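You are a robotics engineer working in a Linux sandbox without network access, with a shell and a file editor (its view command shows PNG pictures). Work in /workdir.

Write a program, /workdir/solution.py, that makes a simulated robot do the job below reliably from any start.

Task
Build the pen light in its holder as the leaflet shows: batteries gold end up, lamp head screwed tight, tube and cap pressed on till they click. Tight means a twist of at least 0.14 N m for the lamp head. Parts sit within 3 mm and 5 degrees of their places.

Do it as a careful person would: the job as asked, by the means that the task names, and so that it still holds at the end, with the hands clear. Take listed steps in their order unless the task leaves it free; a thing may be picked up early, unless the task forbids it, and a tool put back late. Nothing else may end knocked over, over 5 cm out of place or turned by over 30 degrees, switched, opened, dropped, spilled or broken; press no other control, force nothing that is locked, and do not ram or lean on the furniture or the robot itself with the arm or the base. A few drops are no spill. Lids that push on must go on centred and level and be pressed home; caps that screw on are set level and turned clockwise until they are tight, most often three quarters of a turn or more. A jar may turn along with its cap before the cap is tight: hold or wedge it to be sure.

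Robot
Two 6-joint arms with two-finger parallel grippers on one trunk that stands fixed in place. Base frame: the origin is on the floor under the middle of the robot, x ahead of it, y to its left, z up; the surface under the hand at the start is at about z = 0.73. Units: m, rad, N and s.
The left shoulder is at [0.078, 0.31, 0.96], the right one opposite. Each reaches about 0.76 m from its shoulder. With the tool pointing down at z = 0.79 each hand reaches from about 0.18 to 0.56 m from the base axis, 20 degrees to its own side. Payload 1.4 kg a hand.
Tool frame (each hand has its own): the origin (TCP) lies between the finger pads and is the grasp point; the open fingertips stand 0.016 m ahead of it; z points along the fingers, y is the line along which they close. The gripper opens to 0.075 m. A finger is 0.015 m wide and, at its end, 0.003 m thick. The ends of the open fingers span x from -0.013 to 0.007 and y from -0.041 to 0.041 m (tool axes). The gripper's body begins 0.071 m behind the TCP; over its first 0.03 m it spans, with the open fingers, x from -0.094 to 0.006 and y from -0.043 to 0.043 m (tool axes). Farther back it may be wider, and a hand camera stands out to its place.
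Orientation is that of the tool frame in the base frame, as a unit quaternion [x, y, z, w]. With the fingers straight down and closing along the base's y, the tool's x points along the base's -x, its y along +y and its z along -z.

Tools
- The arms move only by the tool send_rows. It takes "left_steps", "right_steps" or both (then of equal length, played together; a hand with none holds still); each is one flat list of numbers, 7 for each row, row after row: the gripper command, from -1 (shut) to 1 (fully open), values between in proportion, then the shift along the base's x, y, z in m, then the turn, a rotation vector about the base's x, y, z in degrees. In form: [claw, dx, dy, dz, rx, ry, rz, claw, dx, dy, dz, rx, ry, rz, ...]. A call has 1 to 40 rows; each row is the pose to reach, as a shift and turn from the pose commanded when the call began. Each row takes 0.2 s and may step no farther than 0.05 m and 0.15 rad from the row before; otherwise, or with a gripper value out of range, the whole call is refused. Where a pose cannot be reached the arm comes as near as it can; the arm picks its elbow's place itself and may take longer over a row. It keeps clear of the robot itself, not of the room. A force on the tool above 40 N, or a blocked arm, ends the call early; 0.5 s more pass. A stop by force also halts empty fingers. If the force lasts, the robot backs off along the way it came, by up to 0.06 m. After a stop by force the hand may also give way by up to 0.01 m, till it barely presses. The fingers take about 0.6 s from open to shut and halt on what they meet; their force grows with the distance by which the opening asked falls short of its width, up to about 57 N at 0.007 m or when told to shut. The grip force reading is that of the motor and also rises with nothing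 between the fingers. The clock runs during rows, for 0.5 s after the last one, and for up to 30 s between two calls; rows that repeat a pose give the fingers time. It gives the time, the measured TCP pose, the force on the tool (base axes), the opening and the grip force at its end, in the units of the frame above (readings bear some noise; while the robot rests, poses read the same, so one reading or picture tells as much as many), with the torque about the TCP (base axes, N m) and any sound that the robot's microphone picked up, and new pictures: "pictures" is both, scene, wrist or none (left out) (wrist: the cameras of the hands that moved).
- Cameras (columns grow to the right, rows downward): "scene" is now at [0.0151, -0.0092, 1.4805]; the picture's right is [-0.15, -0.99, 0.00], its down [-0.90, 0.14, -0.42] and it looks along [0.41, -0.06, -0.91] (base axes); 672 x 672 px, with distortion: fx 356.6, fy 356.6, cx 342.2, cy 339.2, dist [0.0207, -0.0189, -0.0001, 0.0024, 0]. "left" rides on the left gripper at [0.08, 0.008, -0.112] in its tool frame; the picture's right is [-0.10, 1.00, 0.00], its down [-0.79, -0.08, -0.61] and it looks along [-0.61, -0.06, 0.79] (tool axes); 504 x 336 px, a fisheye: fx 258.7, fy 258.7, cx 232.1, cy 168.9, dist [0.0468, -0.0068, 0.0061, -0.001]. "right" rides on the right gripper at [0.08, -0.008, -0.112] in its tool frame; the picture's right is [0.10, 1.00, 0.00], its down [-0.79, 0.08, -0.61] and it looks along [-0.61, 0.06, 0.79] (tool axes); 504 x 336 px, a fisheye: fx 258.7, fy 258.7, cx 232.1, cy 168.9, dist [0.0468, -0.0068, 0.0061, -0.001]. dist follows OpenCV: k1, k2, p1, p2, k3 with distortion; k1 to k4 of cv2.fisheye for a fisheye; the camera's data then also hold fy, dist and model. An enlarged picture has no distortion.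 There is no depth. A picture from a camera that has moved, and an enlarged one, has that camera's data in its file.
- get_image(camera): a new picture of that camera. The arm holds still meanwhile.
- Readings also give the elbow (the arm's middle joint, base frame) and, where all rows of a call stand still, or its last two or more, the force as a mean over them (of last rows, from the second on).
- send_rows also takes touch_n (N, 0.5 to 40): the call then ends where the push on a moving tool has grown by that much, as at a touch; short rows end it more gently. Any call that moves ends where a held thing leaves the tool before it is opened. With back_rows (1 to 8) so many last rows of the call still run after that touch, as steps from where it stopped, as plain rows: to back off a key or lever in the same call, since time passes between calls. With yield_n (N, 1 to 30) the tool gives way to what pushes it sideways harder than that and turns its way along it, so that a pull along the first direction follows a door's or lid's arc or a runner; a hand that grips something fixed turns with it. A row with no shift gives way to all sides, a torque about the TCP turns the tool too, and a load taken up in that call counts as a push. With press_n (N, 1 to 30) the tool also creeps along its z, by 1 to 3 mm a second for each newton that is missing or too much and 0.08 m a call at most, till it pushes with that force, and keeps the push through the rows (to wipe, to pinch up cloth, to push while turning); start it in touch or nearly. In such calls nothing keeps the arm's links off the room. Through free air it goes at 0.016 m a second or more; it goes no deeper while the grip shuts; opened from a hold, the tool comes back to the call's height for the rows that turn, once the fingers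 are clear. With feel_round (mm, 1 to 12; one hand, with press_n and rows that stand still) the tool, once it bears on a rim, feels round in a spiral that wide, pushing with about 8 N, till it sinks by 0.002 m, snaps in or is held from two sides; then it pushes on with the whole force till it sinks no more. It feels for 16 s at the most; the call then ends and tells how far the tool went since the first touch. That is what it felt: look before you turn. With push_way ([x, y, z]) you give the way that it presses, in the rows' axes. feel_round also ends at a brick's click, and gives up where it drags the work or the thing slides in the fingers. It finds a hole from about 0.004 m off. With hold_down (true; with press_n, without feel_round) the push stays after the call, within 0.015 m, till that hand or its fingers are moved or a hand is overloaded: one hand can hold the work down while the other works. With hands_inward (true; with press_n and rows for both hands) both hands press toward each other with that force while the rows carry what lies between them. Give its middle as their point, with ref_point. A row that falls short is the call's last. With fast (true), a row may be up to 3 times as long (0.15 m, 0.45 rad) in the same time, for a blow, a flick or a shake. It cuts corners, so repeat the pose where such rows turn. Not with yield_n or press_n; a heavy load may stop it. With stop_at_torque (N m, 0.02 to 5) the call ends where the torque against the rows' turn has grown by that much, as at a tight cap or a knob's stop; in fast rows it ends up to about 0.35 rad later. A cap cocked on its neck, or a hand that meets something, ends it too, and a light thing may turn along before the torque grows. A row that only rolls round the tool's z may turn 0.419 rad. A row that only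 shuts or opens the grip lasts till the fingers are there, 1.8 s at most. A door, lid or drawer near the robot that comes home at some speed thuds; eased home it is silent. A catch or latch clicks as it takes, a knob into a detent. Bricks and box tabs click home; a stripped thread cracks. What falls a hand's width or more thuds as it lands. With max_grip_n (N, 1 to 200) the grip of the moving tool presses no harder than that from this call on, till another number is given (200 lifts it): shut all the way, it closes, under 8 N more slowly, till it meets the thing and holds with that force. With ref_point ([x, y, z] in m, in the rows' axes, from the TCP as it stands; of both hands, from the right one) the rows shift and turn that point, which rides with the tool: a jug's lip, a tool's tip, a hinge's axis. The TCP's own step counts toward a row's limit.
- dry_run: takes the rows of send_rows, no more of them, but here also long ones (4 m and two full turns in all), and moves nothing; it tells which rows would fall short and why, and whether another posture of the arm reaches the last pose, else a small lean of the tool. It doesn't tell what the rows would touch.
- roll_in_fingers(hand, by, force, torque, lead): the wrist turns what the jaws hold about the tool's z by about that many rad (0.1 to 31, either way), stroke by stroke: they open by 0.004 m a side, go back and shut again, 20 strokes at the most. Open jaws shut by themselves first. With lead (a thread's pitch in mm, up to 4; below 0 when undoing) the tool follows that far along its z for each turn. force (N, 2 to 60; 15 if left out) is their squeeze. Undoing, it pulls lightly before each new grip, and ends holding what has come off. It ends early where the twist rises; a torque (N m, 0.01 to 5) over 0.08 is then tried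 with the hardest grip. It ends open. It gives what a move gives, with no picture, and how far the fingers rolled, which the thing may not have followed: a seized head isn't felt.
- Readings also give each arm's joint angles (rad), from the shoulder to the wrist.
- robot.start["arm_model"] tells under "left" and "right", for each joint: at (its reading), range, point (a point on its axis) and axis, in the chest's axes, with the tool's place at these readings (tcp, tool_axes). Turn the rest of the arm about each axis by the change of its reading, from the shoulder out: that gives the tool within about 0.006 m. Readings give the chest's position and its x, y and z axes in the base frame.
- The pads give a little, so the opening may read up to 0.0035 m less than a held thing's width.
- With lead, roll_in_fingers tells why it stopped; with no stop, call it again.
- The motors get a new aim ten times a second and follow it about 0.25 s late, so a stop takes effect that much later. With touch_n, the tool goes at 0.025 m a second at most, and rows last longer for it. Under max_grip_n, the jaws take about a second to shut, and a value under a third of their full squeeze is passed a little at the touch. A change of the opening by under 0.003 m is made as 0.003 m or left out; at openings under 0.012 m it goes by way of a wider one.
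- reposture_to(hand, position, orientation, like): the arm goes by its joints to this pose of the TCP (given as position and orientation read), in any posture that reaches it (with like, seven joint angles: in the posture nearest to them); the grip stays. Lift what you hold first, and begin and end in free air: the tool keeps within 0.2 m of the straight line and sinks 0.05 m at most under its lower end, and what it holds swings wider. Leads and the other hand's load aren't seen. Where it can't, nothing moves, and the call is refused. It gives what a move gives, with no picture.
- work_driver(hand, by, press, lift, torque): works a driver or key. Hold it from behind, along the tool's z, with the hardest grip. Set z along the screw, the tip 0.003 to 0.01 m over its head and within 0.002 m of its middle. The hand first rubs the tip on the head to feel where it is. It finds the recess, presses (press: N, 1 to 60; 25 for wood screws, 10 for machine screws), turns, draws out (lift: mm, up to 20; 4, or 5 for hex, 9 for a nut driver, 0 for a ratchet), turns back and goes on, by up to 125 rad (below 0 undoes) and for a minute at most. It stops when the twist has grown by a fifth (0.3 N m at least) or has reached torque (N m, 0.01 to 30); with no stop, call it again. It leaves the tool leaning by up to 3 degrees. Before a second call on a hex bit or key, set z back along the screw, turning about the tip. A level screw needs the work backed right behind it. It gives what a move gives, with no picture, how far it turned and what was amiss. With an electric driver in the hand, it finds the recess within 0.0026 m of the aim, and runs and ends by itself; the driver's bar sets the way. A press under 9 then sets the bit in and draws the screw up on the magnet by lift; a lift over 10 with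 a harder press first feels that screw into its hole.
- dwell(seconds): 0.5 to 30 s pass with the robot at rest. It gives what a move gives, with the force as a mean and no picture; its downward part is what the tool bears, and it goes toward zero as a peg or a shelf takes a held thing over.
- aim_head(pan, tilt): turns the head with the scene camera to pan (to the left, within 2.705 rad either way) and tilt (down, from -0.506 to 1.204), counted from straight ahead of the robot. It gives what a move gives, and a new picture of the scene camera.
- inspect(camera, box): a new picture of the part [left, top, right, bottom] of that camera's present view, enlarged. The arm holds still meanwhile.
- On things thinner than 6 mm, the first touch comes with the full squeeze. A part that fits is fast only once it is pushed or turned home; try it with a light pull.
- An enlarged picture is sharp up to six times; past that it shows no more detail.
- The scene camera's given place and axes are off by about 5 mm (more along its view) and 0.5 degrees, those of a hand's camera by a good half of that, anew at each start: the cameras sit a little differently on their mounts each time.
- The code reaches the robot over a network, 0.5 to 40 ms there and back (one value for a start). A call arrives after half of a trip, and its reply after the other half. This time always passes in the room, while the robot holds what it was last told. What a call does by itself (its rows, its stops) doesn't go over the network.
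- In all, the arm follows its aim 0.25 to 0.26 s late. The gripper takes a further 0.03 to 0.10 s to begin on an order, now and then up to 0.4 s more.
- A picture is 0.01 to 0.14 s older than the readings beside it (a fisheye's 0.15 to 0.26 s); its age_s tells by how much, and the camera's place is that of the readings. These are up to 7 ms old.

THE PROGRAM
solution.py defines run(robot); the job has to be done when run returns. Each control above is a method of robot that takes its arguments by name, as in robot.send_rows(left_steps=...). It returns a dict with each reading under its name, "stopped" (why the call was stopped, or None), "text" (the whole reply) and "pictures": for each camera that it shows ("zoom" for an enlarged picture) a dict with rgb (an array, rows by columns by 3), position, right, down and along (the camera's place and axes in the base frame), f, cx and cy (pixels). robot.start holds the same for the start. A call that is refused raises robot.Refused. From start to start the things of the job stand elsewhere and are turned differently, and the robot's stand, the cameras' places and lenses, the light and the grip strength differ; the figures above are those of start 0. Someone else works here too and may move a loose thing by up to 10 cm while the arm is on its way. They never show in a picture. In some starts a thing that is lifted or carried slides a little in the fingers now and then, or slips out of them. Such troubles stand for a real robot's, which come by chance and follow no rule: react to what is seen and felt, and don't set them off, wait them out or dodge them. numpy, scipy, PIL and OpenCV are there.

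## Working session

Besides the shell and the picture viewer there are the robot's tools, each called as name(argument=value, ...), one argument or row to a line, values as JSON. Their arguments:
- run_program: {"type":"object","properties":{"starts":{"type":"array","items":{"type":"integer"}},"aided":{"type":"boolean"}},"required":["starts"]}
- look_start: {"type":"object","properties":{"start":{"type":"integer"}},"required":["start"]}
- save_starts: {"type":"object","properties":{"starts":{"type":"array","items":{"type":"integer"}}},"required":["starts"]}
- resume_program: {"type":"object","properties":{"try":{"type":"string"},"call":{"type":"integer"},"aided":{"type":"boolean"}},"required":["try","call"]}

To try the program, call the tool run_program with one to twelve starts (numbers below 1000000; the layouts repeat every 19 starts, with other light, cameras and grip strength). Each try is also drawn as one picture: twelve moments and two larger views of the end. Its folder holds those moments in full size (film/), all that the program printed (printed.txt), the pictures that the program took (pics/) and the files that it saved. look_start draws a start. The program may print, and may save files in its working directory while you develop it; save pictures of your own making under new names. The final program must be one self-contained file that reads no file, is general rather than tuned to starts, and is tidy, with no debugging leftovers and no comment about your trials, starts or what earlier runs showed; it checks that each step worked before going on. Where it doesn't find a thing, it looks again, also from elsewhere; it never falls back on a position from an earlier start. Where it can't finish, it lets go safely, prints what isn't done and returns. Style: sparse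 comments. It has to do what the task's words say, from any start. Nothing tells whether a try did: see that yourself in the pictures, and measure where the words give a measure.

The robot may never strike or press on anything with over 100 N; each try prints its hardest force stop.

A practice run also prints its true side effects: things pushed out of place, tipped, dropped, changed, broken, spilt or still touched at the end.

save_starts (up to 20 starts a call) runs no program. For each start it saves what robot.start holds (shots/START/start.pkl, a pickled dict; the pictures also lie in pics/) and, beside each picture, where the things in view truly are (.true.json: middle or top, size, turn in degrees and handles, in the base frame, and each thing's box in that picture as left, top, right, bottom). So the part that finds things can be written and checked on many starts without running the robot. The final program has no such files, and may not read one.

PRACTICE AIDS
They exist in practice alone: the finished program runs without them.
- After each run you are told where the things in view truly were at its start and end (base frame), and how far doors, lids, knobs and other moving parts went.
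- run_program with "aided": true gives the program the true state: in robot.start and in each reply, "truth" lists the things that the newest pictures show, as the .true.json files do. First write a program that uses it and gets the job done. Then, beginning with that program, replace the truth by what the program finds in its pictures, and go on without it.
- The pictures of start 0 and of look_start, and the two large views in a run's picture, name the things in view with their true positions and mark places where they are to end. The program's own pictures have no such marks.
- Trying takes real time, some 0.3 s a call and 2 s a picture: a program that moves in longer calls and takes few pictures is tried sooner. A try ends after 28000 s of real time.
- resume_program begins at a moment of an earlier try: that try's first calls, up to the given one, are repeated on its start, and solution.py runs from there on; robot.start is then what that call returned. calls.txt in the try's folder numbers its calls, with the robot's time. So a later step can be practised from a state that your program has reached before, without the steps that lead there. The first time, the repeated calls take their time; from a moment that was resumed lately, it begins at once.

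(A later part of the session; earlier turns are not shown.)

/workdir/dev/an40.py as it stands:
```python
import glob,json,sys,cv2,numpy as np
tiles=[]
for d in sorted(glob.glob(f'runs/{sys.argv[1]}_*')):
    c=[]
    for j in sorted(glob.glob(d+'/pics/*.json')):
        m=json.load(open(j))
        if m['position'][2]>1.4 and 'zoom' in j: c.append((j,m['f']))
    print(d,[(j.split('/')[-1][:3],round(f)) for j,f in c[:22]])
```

View /workdir/tmp/batteries_116.png

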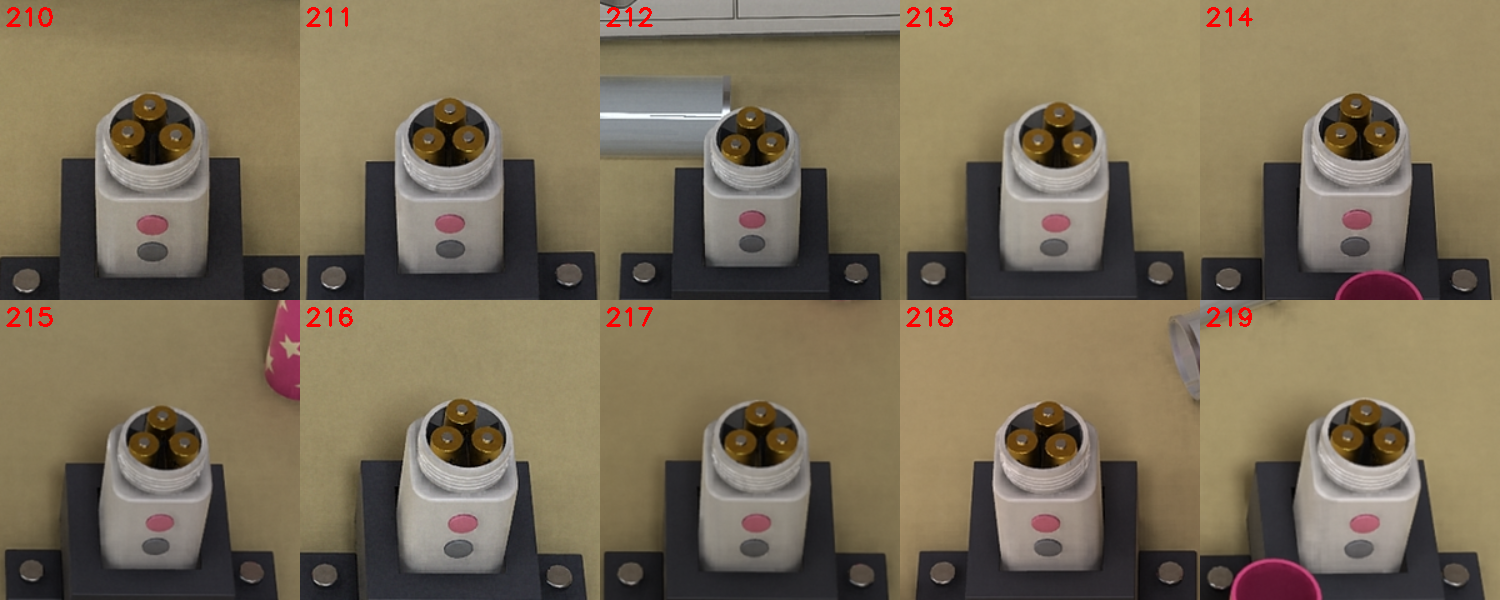

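run_program(
  starts=[220,221,222,223,224,225,226,227,228,229],
  aided=false,
)

```text
start 220: the program ran to its end; ended at 1960 s after 912 calls; force stops 0; side effects: none; picture: runs/117_start220/film.png
truly, at the start (base frame, m): slim battery middle [0.467, 0.094, 0.757], turned -84.0 degrees; slim battery middle [0.471, 0.054, 0.757], turned -84.0 degrees; slim battery middle [0.475, 0.014, 0.757], turned -84.0 degrees; pink liner middle [0.331, -0.199, 0.78], turned -33.0 degrees; lamp head middle [0.642, -0.092, 0.748], turned -157.0 degrees; clear tube middle [0.501, -0.072, 0.747], turned -72.0 degrees; end cap middle [0.432, -0.221, 0.739], turned 120.0 degrees; blue liner middle [0.49, -0.38, 0.79], turned -90.0 degrees; pen light grip middle [0.535, -0.15, 0.777], turned -90.0 degrees; peg block middle [0.535, -0.38, 0.744], turned -90.0 degrees; small parcel middle [0.555, 0.32, 0.76], turned -6.0 degrees; battery block middle [0.471, 0.054, 0.739], turned -84.0 degrees
truly, at the end (base frame, m): slim battery middle [0.543, -0.149, 0.803], turned -90.0 degrees; slim battery middle [0.53, -0.144, 0.803], turned -109.0 degrees; slim battery middle [0.531, -0.158, 0.803], turned -101.0 degrees; pink liner middle [0.536, -0.15, 0.89], turned -23.0 degrees; lamp head middle [0.535, -0.15, 0.827], turned 161.0 degrees; clear tube middle [0.535, -0.15, 0.889], turned -23.0 degrees; end cap middle [0.535, -0.15, 0.942], turned 66.0 degrees; blue liner middle [0.49, -0.38, 0.79], turned -90.0 degrees; peg block middle [0.535, -0.38, 0.744], turned -90.0 degrees; small parcel middle [0.555, 0.32, 0.76], turned -6.0 degrees; pen light grip middle [0.535, -0.15, 0.777], turned -90.0 degrees; small parcel middle [0.575, -0.63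, 0.76], turned 7.0 degrees; battery block middle [0.47, 0.054, 0.739], turned -85.0 degrees
Looking again: the end cap slipped out of the fingers.
The pen light is built.

start 221: the program ran to its end; ended at 1955 s after 951 calls; force stops 0; side effects: none; picture: runs/117_start221/film.png
truly, at the start (base frame, m): slim battery middle [0.496, 0.13, 0.757], turned -86.0 degrees; slim battery middle [0.499, 0.09, 0.757], turned -86.0 degrees; slim battery middle [0.501, 0.05, 0.757], turned -86.0 degrees; pink liner middle [0.569, -0.167, 0.78], turned 65.0 degrees; lamp head middle [0.37, 0.162, 0.748], turned -135.0 degrees; clear tube middle [0.661, 0.148, 0.747], turned -105.0 degrees; end cap middle [0.436, 0.086, 0.739], turned 87.0 degrees; battery block middle [0.499, 0.09, 0.739], turned -86.0 degrees; pen light grip middle [0.535, -0.05, 0.777], turned -90.0 degrees; blue liner middle [0.49, -0.28, 0.79], turned -90.0 degrees; small parcel middle [0.555, 0.42, 0.76], turned -6.0 degrees; peg block middle [0.535, -0.28, 0.744], turned -90.0 degrees
truly, at the end (base frame, m): slim battery middle [0.543, -0.049, 0.803], turned -108.0 degrees; slim battery middle [0.53, -0.057, 0.803], turned -98.0 degrees; pink liner middle [0.534, -0.049, 0.89], turned 72.0 degrees; lamp head middle [0.535, -0.05, 0.827], turned -165.0 degrees; clear tube middle [0.535, -0.05, 0.889], turned -76.0 degrees; end cap middle [0.535, -0.05, 0.942], turned 71.0 degrees; blue liner middle [0.49, -0.28, 0.79], turned -90.0 degrees; peg block middle [0.535, -0.28, 0.744], turned -90.0 degrees; small parcel middle [0.572, 0.425, 0.76], turned -4.0 degrees; small parcel middle [0.575, -0.53, 0.76], turned 7.0 degrees; battery block middle [0.499, 0.09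, 0.739], turned -87.0 degrees
Looking again: the clear tube is not where it was.
Looking again: the clear tube slipped out of the fingers.
Looking again: the fingers don't get round the clear tube.
The pen light is built.

start 222: the program ran to its end; ended at 1404 s after 670 calls; force stops 0; side effects: none; picture: runs/117_start222/film.png
truly, at the start (base frame, m): slim battery middle [0.436, 0.072, 0.757], turned -73.0 degrees; slim battery middle [0.448, 0.034, 0.757], turned -73.0 degrees; slim battery middle [0.46, -0.004, 0.757], turned -73.0 degrees; pink liner middle [0.484, -0.267, 0.78], turned 175.0 degrees; lamp head middle [0.675, -0.002, 0.748], turned -102.0 degrees; clear tube middle [0.626, -0.22, 0.747], turned -153.0 degrees; end cap middle [0.463, -0.1, 0.739], turned 19.0 degrees; battery block middle [0.448, 0.034, 0.739], turned -73.0 degrees; blue liner middle [0.49, -0.38, 0.79], turned -90.0 degrees; small parcel middle [0.555, 0.32, 0.76], turned -6.0 degrees; peg block middle [0.535, -0.38, 0.744], turned -90.0 degrees; pen light grip middle [0.535, -0.15, 0.777], turned -90.0 degrees; small parcel middle [0.575, -0.63, 0.76], turned 7.0 degrees
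truly, at the end (base frame, m): slim battery middle [0.543, -0.151, 0.803], turned -94.0 degrees; pink liner middle [0.534, -0.15, 0.89], turned -176.0 degrees; lamp head middle [0.535, -0.15, 0.827], turned -119.0 degrees; clear tube middle [0.535, -0.15, 0.889], turned -85.0 degrees; end cap middle [0.535, -0.15, 0.942], turned 9.0 degrees; blue liner middle [0.49, -0.38, 0.79], turned -90.0 degrees; small parcel middle [0.555, 0.32, 0.76], turned -6.0 degrees; peg block middle [0.535, -0.38, 0.744], turned -90.0 degrees; pen light grip middle [0.535, -0.15, 0.777], turned -90.0 degrees
Looking again: the clear tube slipped out of the fingers.
The pen light is built.

start 223: the program ran to its end; ended at 1443 s after 679 calls; force stops 0; side effects: none; picture: runs/117_start223/film.png
truly, at the start (base frame, m): slim battery middle [0.489, 0.155, 0.757], turned -100.0 degrees; slim battery middle [0.482, 0.115, 0.757], turned -100.0 degrees; slim battery middle [0.475, 0.076, 0.757], turned -100.0 degrees; pink liner middle [0.624, -0.179, 0.78], turned -58.0 degrees; lamp head middle [0.741, -0.051, 0.748], turned 103.0 degrees; clear tube middle [0.359, -0.234, 0.747], turned 91.0 degrees; end cap middle [0.525, -0.177, 0.739], turned -89.0 degrees; battery block middle [0.482, 0.115, 0.739], turned -100.0 degrees; blue liner middle [0.49, -0.28, 0.79], turned -90.0 degrees; pen light grip middle [0.535, -0.05, 0.777], turned -90.0 degrees; peg block middle [0.535, -0.28, 0.744], turned -90.0 degrees; small parcel middle [0.555, 0.42, 0.76], turned -6.0 degrees
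truly, at the end (base frame, m): slim battery middle [0.542, -0.05, 0.803], turned -107.0 degrees; slim battery middle [0.53, -0.043, 0.803], turned -114.0 degrees; slim battery middle [0.531, -0.057, 0.803], turned -109.0 degrees; pink liner middle [0.534, -0.049, 0.89], turned -42.0 degrees; lamp head middle [0.535, -0.05, 0.827], turned 136.0 degrees; clear tube middle [0.535, -0.05, 0.889], turned -71.0 degrees; end cap middle [0.535, -0.05, 0.942], turned -77.0 degrees; blue liner middle [0.49, -0.28, 0.79], turned -90.0 degrees; small parcel middle [0.555, 0.42, 0.76], turned -6.0 degrees; peg block middle [0.535, -0.28, 0.744], turned -90.0 degrees; small parcel middle [0.575, -0.53, 0.76], turned 7.0 degrees; battery block middle [0.483, 0.116, 0.739], turned -99.0 degrees
The pen light is built.

start 224: the program ran to its end; ended at 1419 s after 664 calls; force stops 0; side effects: none; picture: runs/117_start224/film.png
truly, at the start (base frame, m): slim battery middle [0.509, 0.19, 0.757], turned -53.0 degrees; slim battery middle [0.534, 0.158, 0.757], turned -53.0 degrees; slim battery middle [0.558, 0.126, 0.757], turned -53.0 degrees; pink liner middle [0.722, -0.109, 0.78], turned 36.0 degrees; lamp head middle [0.546, 0.312, 0.748], turned -45.0 degrees; clear tube middle [0.437, 0.012, 0.747], turned -30.0 degrees; end cap middle [0.623, -0.121, 0.739], turned 118.0 degrees; battery block middle [0.534, 0.158, 0.739], turned -53.0 degrees; blue liner middle [0.59, -0.23, 0.79], turned -90.0 degrees; pen light grip middle [0.635, 0.0, 0.777], turned -90.0 degrees; small parcel middle [0.675, -0.48, 0.76], turned 7.0 degrees
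truly, at the end (base frame, m): slim battery middle [0.643, 0.0, 0.803], turned -57.0 degrees; slim battery middle [0.63, 0.006, 0.803], turned -37.0 degrees; slim battery middle [0.63, -0.007, 0.803], turned -55.0 degrees; pink liner middle [0.634, -0.001, 0.89], turned 41.0 degrees; lamp head middle [0.635, 0.0, 0.827], turned -74.0 degrees; clear tube middle [0.635, 0.0, 0.889], turned 162.0 degrees; end cap middle [0.635, 0.0, 0.942], turned 103.0 degrees; blue liner middle [0.59, -0.23, 0.79], turned -90.0 degrees; battery block middle [0.534, 0.159, 0.739], turned -53.0 degrees; small parcel middle [0.655, 0.47, 0.76], turned -6.0 degrees
The pen light is built.

start 225: the program ran to its end; ended at 1688 s after 816 calls; force stops 0; side effects: none; picture: runs/117_start225/film.png
truly, at the start (base frame, m): slim battery middle [0.525, 0.123, 0.757], turned -121.0 degrees; slim battery middle [0.505, 0.089, 0.757], turned -121.0 degrees; slim battery middle [0.484, 0.054, 0.757], turned -121.0 degrees; pink liner middle [0.684, -0.117, 0.78], turned -105.0 degrees; lamp head middle [0.545, -0.162, 0.748], turned 148.0 degrees; clear tube middle [0.374, -0.052, 0.747], turned 14.0 degrees; end cap middle [0.671, -0.226, 0.739], turned -71.0 degrees; small parcel middle [0.555, 0.42, 0.76], turned -6.0 degrees; blue liner middle [0.49, -0.28, 0.79], turned -90.0 degrees; small parcel middle [0.575, -0.53, 0.76], turned 7.0 degrees; peg block middle [0.535, -0.28, 0.744], turned -90.0 degrees
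truly, at the end (base frame, m): slim battery middle [0.53, -0.057, 0.803], turned -131.0 degrees; slim battery middle [0.532, -0.044, 0.803], turned -108.0 degrees; slim battery middle [0.542, -0.05, 0.803], turned -134.0 degrees; pink liner middle [0.535, -0.05, 0.89], turned -88.0 degrees; lamp head middle [0.535, -0.05, 0.827], turned 159.0 degrees; clear tube middle [0.535, -0.05, 0.889], turned 155.0 degrees; end cap middle [0.535, -0.05, 0.942], turned -34.0 degrees; blue liner middle [0.49, -0.28, 0.79], turned -90.0 degrees; small parcel middle [0.555, 0.42, 0.76], turned -6.0 degrees; peg block middle [0.535, -0.28, 0.744], turned -90.0 degrees; small parcel middle [0.575, -0.53, 0.76], turned 7.0 degrees; battery block middle [0.505, 0.087, 0.739], turned -120.0 degrees
The pen light is built.

start 226: the program ran to its end; ended at 1355 s after 646 calls; force stops 0; side effects: none; picture: runs/117_start226/film.png
truly, at the start (base frame, m): slim battery middle [0.467, 0.238, 0.757], turned -102.0 degrees; slim battery middle [0.458, 0.199, 0.757], turned -102.0 degrees; slim battery middle [0.45, 0.16, 0.757], turned -102.0 degrees; pink liner middle [0.582, -0.117, 0.78], turned 46.0 degrees; lamp head middle [0.54, 0.268, 0.748], turned 71.0 degrees; clear tube middle [0.67, 0.167, 0.747], turned -103.0 degrees; end cap middle [0.509, -0.102, 0.739], turned -46.0 degrees; blue liner middle [0.49, -0.23, 0.79], turned -90.0 degrees; small parcel middle [0.575, -0.48, 0.76], turned 7.0 degrees; peg block middle [0.535, -0.23, 0.744], turned -90.0 degrees; small parcel middle [0.555, 0.47, 0.76], turned -6.0 degrees
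truly, at the end (base frame, m): slim battery middle [0.53, -0.007, 0.803], turned -124.0 degrees; slim battery middle [0.53, 0.007, 0.803], turned -138.0 degrees; slim battery middle [0.542, 0.0, 0.803], turned -101.0 degrees; pink liner middle [0.536, -0.001, 0.89], turned 67.0 degrees; lamp head middle [0.535, 0.0, 0.827], turned 38.0 degrees; clear tube middle [0.535, 0.0, 0.889], turned 155.0 degrees; end cap middle [0.535, 0.0, 0.942], turned -33.0 degrees; blue liner middle [0.49, -0.23, 0.79], turned -90.0 degrees; battery block middle [0.456, 0.2, 0.739], turned -102.0 degrees; small parcel middle [0.575, -0.48, 0.76], turned 7.0 degrees; small parcel middle [0.555, 0.47, 0.76], turned -6.0 degrees; peg block middle [0.535, -0.23, 0.744], turned -90.0 degrees
The pen light is built.

start 227: the program ran to its end; ended at 1716 s after 796 calls; force stops 0; side effects: none; picture: runs/117_start227/film.png
truly, at the start (base frame, m): slim battery middle [0.348, 0.08, 0.757], turned -71.0 degrees; slim battery middle [0.361, 0.042, 0.757], turned -71.0 degrees; slim battery middle [0.375, 0.004, 0.757], turned -71.0 degrees; pink liner middle [0.719, -0.12, 0.78], turned 133.0 degrees; lamp head middle [0.51, -0.145, 0.748], turned 163.0 degrees; clear tube middle [0.625, -0.122, 0.747], turned -86.0 degrees; end cap middle [0.542, 0.119, 0.739], turned 43.0 degrees; battery block middle [0.361, 0.042, 0.739], turned -71.0 degrees; pen light grip middle [0.535, 0.0, 0.777], turned -90.0 degrees; blue liner middle [0.49, -0.23, 0.79], turned -90.0 degrees; small parcel middle [0.575, -0.48, 0.76], turned 7.0 degrees; small parcel middle [0.555, 0.47, 0.76], turned -6.0 degrees; peg block middle [0.535, -0.23, 0.744], turned -90.0 degrees
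truly, at the end (base frame, m): slim battery middle [0.543, -0.001, 0.803], turned -27.0 degrees; slim battery middle [0.53, 0.006, 0.803], turned -79.0 degrees; slim battery middle [0.531, -0.007, 0.803], turned -87.0 degrees; pink liner middle [0.534, 0.0, 0.89], turned 155.0 degrees; lamp head middle [0.535, 0.0, 0.827], turned -162.0 degrees; clear tube middle [0.535, 0.0, 0.889], turned 130.0 degrees; end cap middle [0.535, 0.0, 0.942], turned 38.0 degrees; blue liner middle [0.49, -0.23, 0.79], turned -90.0 degrees; small parcel middle [0.555, 0.47, 0.76], turned -6.0 degrees; small parcel middle [0.575, -0.48, 0.76], turned 7.0 degrees; peg block middle [0.535, -0.23, 0.744], turned -90.0 degrees; battery block middle [0.365, 0.04, 0.739], turned -72.0 degrees
The pen light is built.

start 228: the program ran to its end; ended at 1608 s after 761 calls; force stops 0; side effects: none; picture: runs/117_start228/film.png
truly, at the start (base frame, m): slim battery middle [0.447, 0.026, 0.757], turned -97.0 degrees; slim battery middle [0.443, -0.014, 0.757], turned -97.0 degrees; slim battery middle [0.438, -0.054, 0.757], turned -97.0 degrees; pink liner middle [0.33, -0.195, 0.78], turned -147.0 degrees; lamp head middle [0.513, 0.167, 0.748], turned -172.0 degrees; clear tube middle [0.607, 0.007, 0.747], turned 142.0 degrees; end cap middle [0.674, -0.224, 0.739], turned -150.0 degrees; battery block middle [0.443, -0.014, 0.739], turned -97.0 degrees; blue liner middle [0.49, -0.38, 0.79], turned -90.0 degrees; pen light grip middle [0.535, -0.15, 0.777], turned -90.0 degrees; peg block middle [0.535, -0.38, 0.744], turned -90.0 degrees; small parcel middle [0.555, 0.32, 0.76], turned -6.0 degrees
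truly, at the end (base frame, m): slim battery middle [0.53, -0.156, 0.803], turned -100.0 degrees; slim battery middle [0.53, -0.143, 0.803], turned -115.0 degrees; slim battery middle [0.543, -0.149, 0.803], turned -86.0 degrees; pink liner middle [0.535, -0.149, 0.89], turned -178.0 degrees; lamp head middle [0.535, -0.15, 0.827], turned 167.0 degrees; clear tube middle [0.535, -0.15, 0.889], turned -89.0 degrees; end cap middle [0.535, -0.15, 0.942], turned -144.0 degrees; blue liner middle [0.49, -0.38, 0.79], turned -90.0 degrees; peg block middle [0.535, -0.38, 0.744], turned -90.0 degrees; small parcel middle [0.555, 0.32, 0.76], turned -6.0 degrees; pen light grip middle [0.535, -0.15, 0.777], turned -90.0 degrees; small parcel middle [0.575, -0.63, 0.76], turned 7.0 degrees
The pen light is built.

start 229: the program ran to its end; ended at 1686 s after 790 calls; force stops 0; side effects: none; picture: runs/117_start229/film.png
truly, at the start (base frame, m): slim battery middle [0.383, 0.116, 0.757], turned -73.0 degrees; slim battery middle [0.394, 0.077, 0.757], turned -73.0 degrees; slim battery middle [0.406, 0.039, 0.757], turned -73.0 degrees; pink liner middle [0.563, -0.323, 0.78], turned 175.0 degrees; lamp head middle [0.523, 0.13, 0.748], turned -32.0 degrees; clear tube middle [0.548, -0.12, 0.747], turned -70.0 degrees; end cap middle [0.399, -0.115, 0.739], turned -66.0 degrees; battery block middle [0.394, 0.077, 0.739], turned -73.0 degrees; pen light grip middle [0.535, 0.0, 0.777], turned -90.0 degrees; blue liner middle [0.49, -0.23, 0.79], turned -90.0 degrees; small parcel middle [0.575, -0.48, 0.76], turned 7.0 degrees; peg block middle [0.535, -0.23, 0.744], turned -90.0 degrees
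truly, at the end (base frame, m): slim battery middle [0.544, 0.0, 0.803], turned -86.0 degrees; slim battery middle [0.532, 0.006, 0.803], turned -76.0 degrees; slim battery middle [0.533, -0.008, 0.803], turned -71.0 degrees; pink liner middle [0.536, 0.001, 0.89], turned -134.0 degrees; lamp head middle [0.535, 0.0, 0.827], turned -44.0 degrees; clear tube middle [0.535, 0.0, 0.889], turned 46.0 degrees; end cap middle [0.535, 0.0, 0.942], turned -52.0 degrees; blue liner middle [0.49, -0.23, 0.79], turned -90.0 degrees; small parcel middle [0.555, 0.47, 0.76], turned -6.0 degrees; small parcel middle [0.575, -0.48, 0.76], turned 7.0 degrees; peg block middle [0.535, -0.23, 0.744], turned -90.0 degrees; battery block middle [0.395, 0.076, 0.739], turned -73.0 degrees
The pen light is built.
```

View /workdir/runs/117_start221/film.png

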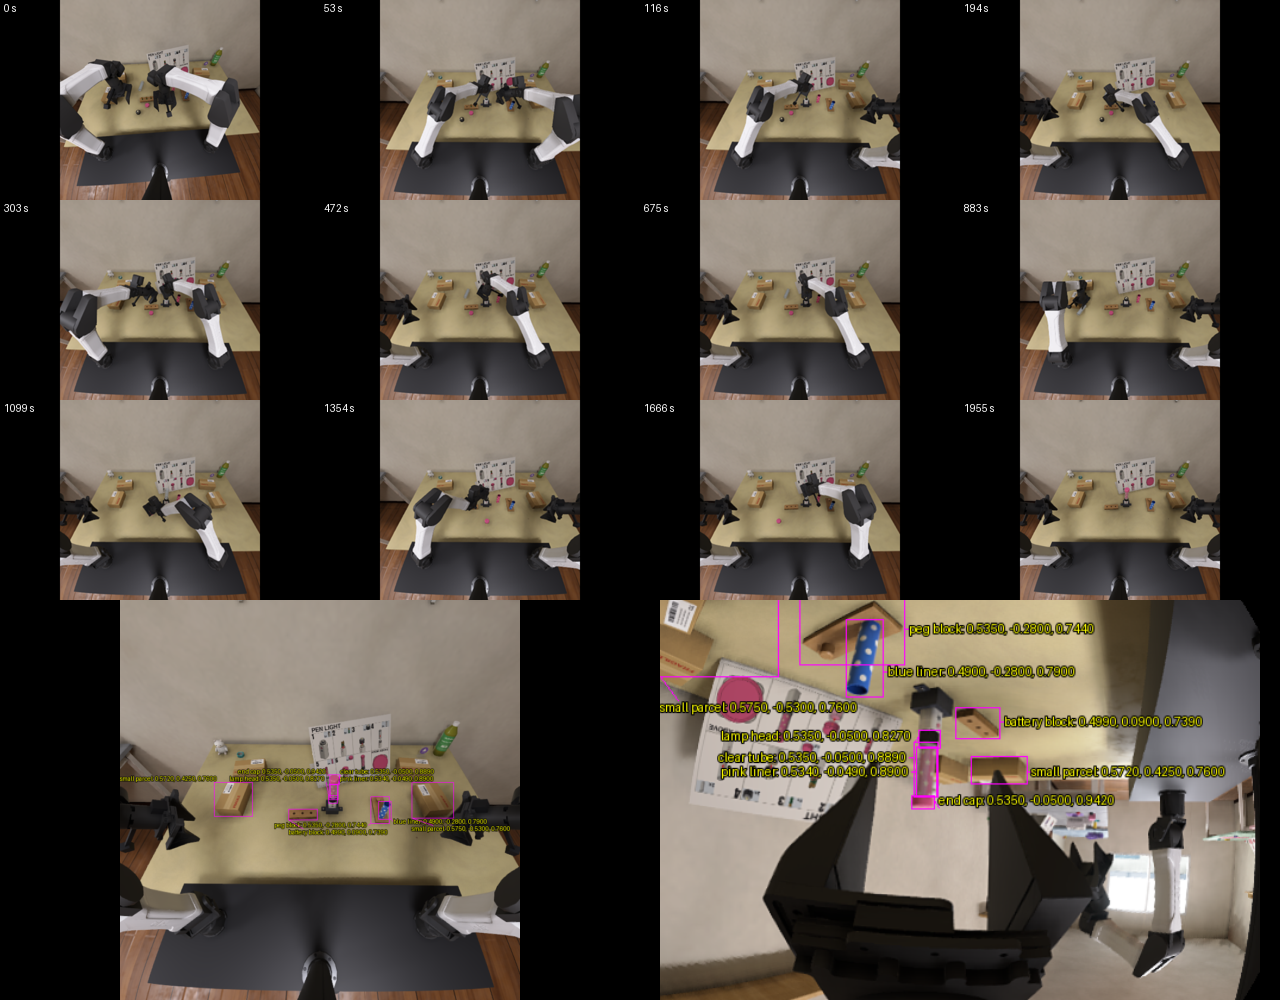

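```bash
cd /workdir && sed -i 's/c\[:22\]/c[:int(sys.argv[2])]/' dev/an40.py && python3 dev/an40.py 117 18 && python3 dev/an40.py 117 80 | grep 221; grep -vE "s (send_rows|inspect)$" runs/117_start221/calls.txt
```

```text
runs/117_start220 [('007', 539), ('008', 1680), ('009', 1924), ('010', 1844), ('011', 2041), ('012', 1865), ('013', 1862), ('017', 541), ('084', 2046), ('085', 541), ('086', 1847), ('138', 2048), ('139', 541), ('140', 1847), ('190', 2048), ('191', 541), ('367', 2048), ('368', 541)]
runs/117_start221 [('007', 539), ('008', 1888), ('009', 1888), ('010', 1887), ('011', 1769), ('012', 1887), ('013', 1817), ('017', 541), ('070', 1888), ('071', 541), ('072', 1887), ('101', 1880), ('122', 1888), ('123', 541), ('124', 1887), ('175', 1888), ('176', 541), ('367', 1888)]
runs/117_start222 [('007', 539), ('008', 1874), ('009', 1942), ('010', 1836), ('012', 2079), ('013', 2081), ('014', 1861), ('017', 542), ('080', 2079), ('081', 542), ('082', 1840), ('140', 2079), ('141', 543), ('142', 1840), ('197', 2079), ('198', 542), ('371', 2079), ('372', 542)]
runs/117_start223 [('008', 539), ('009', 1899), ('010', 1898), ('011', 1864), ('012', 1901), ('013', 1785), ('014', 1899), ('018', 535), ('070', 1899), ('071', 535), ('072', 1860), ('133', 1899), ('134', 535), ('135', 1858), ('189', 1899), ('190', 535), ('227', 535), ('228', 1901)]
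runs/117_start224 [('007', 539), ('008', 1885), ('009', 1883), ('010', 1882), ('011', 1883), ('012', 1797), ('013', 1883), ('016', 541), ('072', 1883), ('073', 541), ('074', 1882), ('129', 1883), ('130', 541), ('131', 1882), ('182', 1883), ('183', 541), ('398', 1883), ('399', 541)]
runs/117_start225 [('007', 539), ('008', 1929), ('009', 1910), ('010', 1903), ('011', 1927), ('012', 1747), ('013', 1929), ('017', 542), ('072', 1927), ('073', 542), ('074', 1901), ('126', 1929), ('127', 542), ('128', 1903), ('180', 1929), ('181', 542), ('363', 1927), ('364', 542)]
runs/117_start226 [('007', 539), ('008', 1911), ('009', 1906), ('010', 1887), ('011', 1987), ('012', 2113), ('013', 1905), ('017', 543), ('072', 2149), ('073', 543), ('074', 1889), ('123', 2150), ('124', 543), ('125', 1889), ('182', 2149), ('183', 543), ('358', 2149), ('359', 543)]
runs/117_start227 [('007', 539), ('008', 1880), ('009', 1876), ('010', 1731), ('011', 1876), ('012', 1876), ('013', 1875), ('017', 538), ('073', 1876), ('074', 538), ('075', 1734), ('130', 1876), ('131', 538), ('132', 1734), ('178', 1876), ('179', 538), ('364', 1876), ('365', 538)]
runs/117_start228 [('007', 539), ('008', 1681), ('009', 1922), ('011', 1826), ('012', 1915), ('013', 1922), ('014', 1926), ('017', 542), ('091', 1924), ('092', 543), ('093', 1825), ('144', 1924), ('145', 543), ('146', 1825), ('201', 1924), ('202', 543), ('444', 1924), ('445', 543)]
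runs/117_start229 [('007', 539), ('008', 1980), ('009', 1892), ('011', 1764), ('012', 1893), ('013', 1927), ('014', 1776), ('018', 537), ('067', 1976), ('068', 537), ('069', 1761), ('122', 1976), ('123', 537), ('124', 1762), ('169', 1976), ('170', 537), ('353', 1976), ('354', 537)]
runs/117_start221 [('007', 539), ('008', 1888), ('009', 1888), ('010', 1887), ('011', 1769), ('012', 1887), ('013', 1817), ('017', 541), ('070', 1888), ('071', 541), ('072', 1887), ('101', 1880), ('122', 1888), ('123', 541), ('124', 1887), ('175', 1888), ('176', 541), ('367', 1888), ('368', 541), ('398', 541), ('399', 1800), ('406', 541), ('407', 1877), ('428', 1888), ('429', 541), ('430', 1890), ('467', 541), ('468', 1888), ('511', 541), ('512', 1787), ('570', 1888), ('571', 541), ('619', 1874), ('663', 1874), ('664', 541), ('665', 1744), ('689', 541), ('690', 1767), ('739', 1888), ('740', 540), ('793', 1866), ('846', 1874), ('871', 1888), ('872', 540), ('873', 1784), ('966', 1888), ('967', 540)]
1 1.1 s aim_head
292 675.5 s reposture_to
293 676.2 s reposture_to
373 826.5 s reposture_to
374 827.2 s reposture_to
```

```bash
cd /workdir && python3 - <<'E'
import cv2,numpy as np
n={220:190,221:175,222:197,223:189,224:182,225:180,226:182,227:178,228:201,229:169}
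tiles=[]
for s,k in n.items():
    im=cv2.imread(f'runs/117_start{s}/pics/{k:03d}_zoom.png'); h,w=im.shape[:2]
    im=cv2.resize(im[h//2-170:h//2+70,w//2-120:w//2+120],(300,300))
    cv2.putText(im,str(s),(5,25),0,0.8,(0,0,255),2); tiles.append(im)
cv2.imwrite('tmp/batteries_117.png',np.vstack([np.hstack(tiles[i:i+5]) for i in (0,5)]))
tiles=[]
for k in (368,398,406,429,467,511):
    im=cv2.imread(f'runs/117_start221/pics/{k:03d}_zoom.png')
    im=cv2.resize(im[180:460,20:380],(540,420))
    cv2.putText(im,str(k),(5,25),0,0.8,(0,0,255),2); tiles.append(im)
cv2.imwrite('tmp/parcel_221.png',np.vstack([np.hstack(tiles[i:i+3]) for i in (0,3)]))
E
```

```text
(no output)
```

View /workdir/tmp/parcel_221.png

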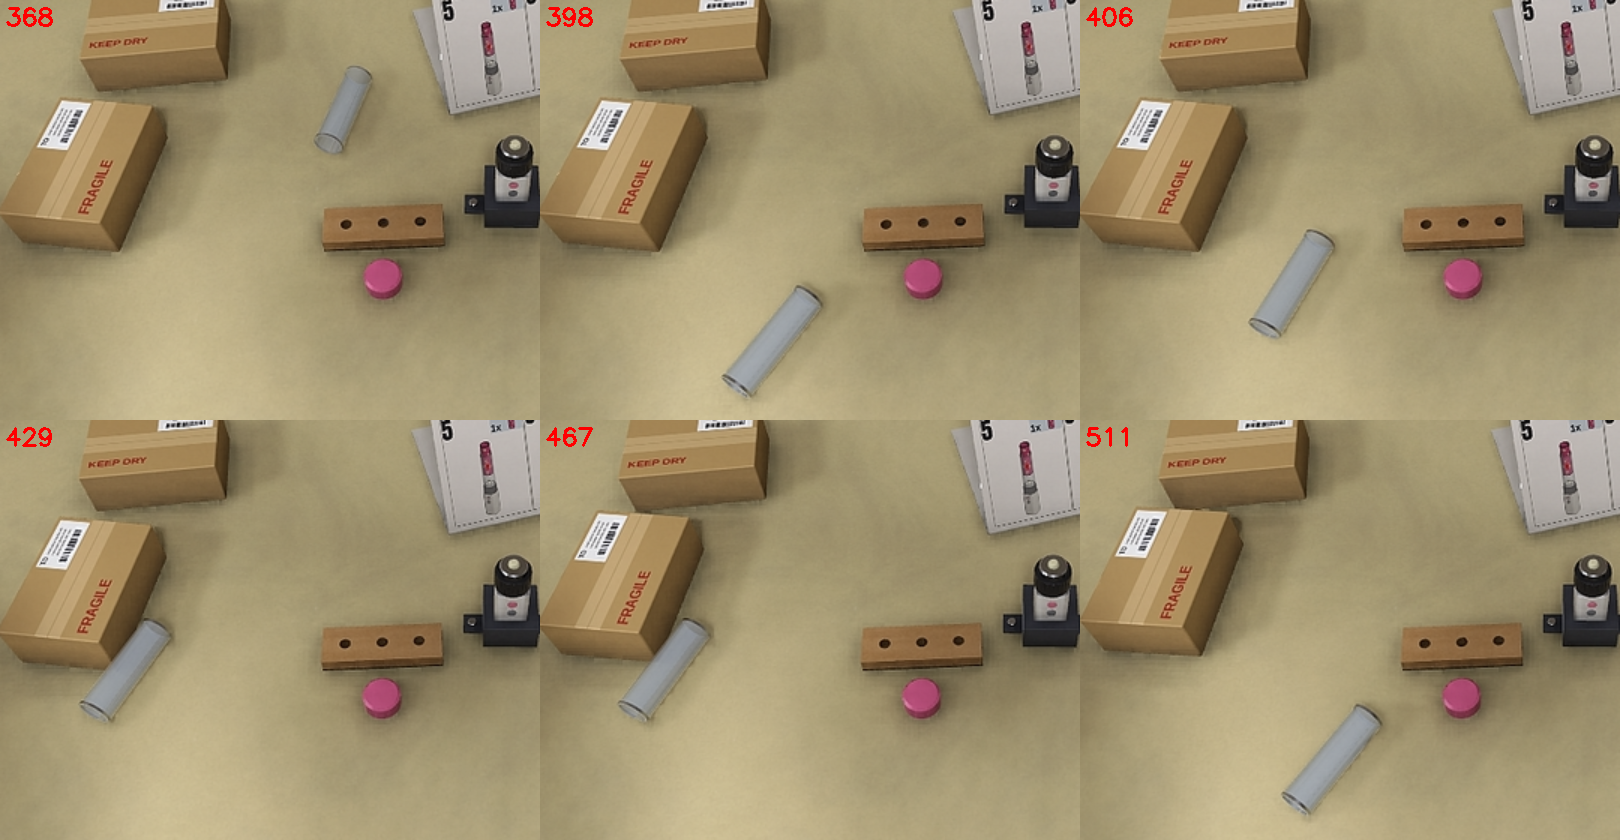

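View /workdir/tmp/batteries_117.png

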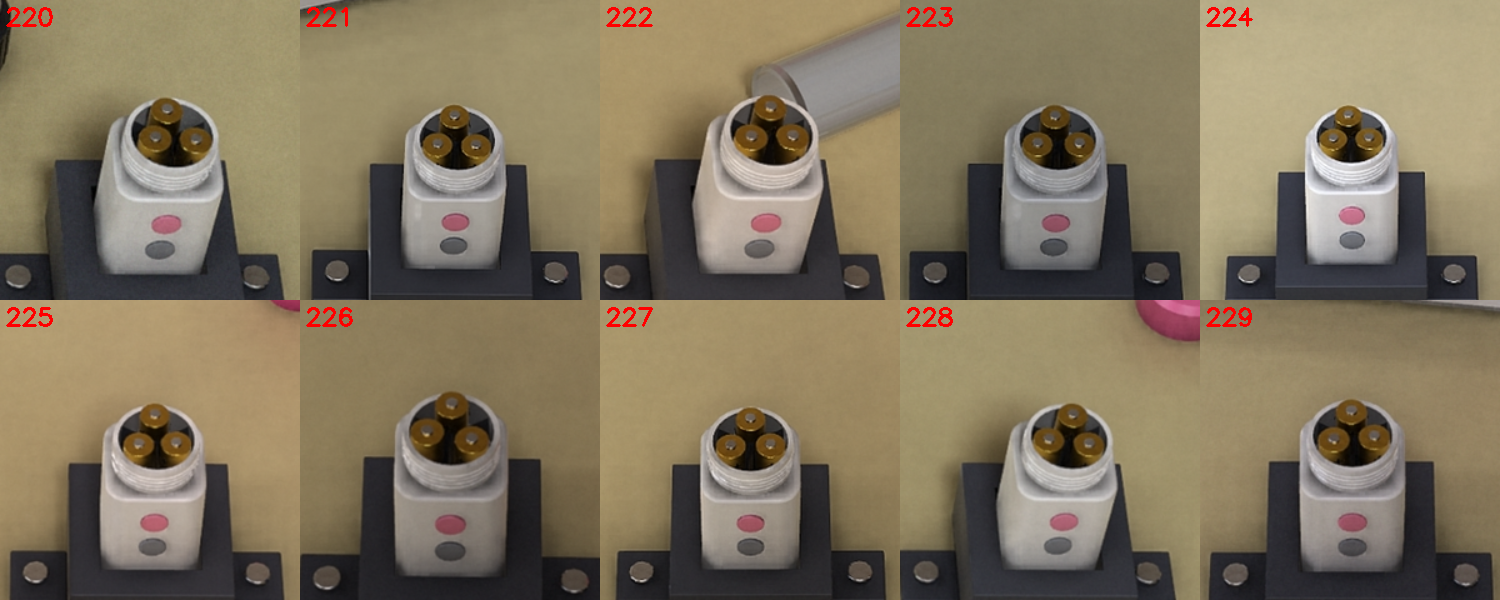

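```bash
cd /workdir && cmp solution.py runs/117_start229/solution.py && cmp solution.py runs/116_start210/solution.py && echo same; grep -nE "open\(|pickle|imwrite|imread|truth|np\.load|np\.save" solution.py; grep -n "print(" solution.py; cat runs/11[67]_*/printed.txt | sort | uniq -c
```

```text
same
1606:            print(f"Looking again: {setback}.")
1891:        print("The pen light is built.")
1895:        print(f"Stopped: {setback}. Not fitted: {', '.join(kind.name for kind in to_do)}.")
      1 Looking again: a pose is out of reach.
      2 Looking again: the clear tube is not where it was.
      2 Looking again: the clear tube slipped out of the fingers.
      1 Looking again: the end cap is not where it was.
      3 Looking again: the end cap slipped out of the fingers.
      1 Looking again: the fingers don't get round the clear tube.
      1 Looking again: the lamp head is not where it was.
      1 Looking again: the left arm: out of reach.
     20 The pen light is built.
```

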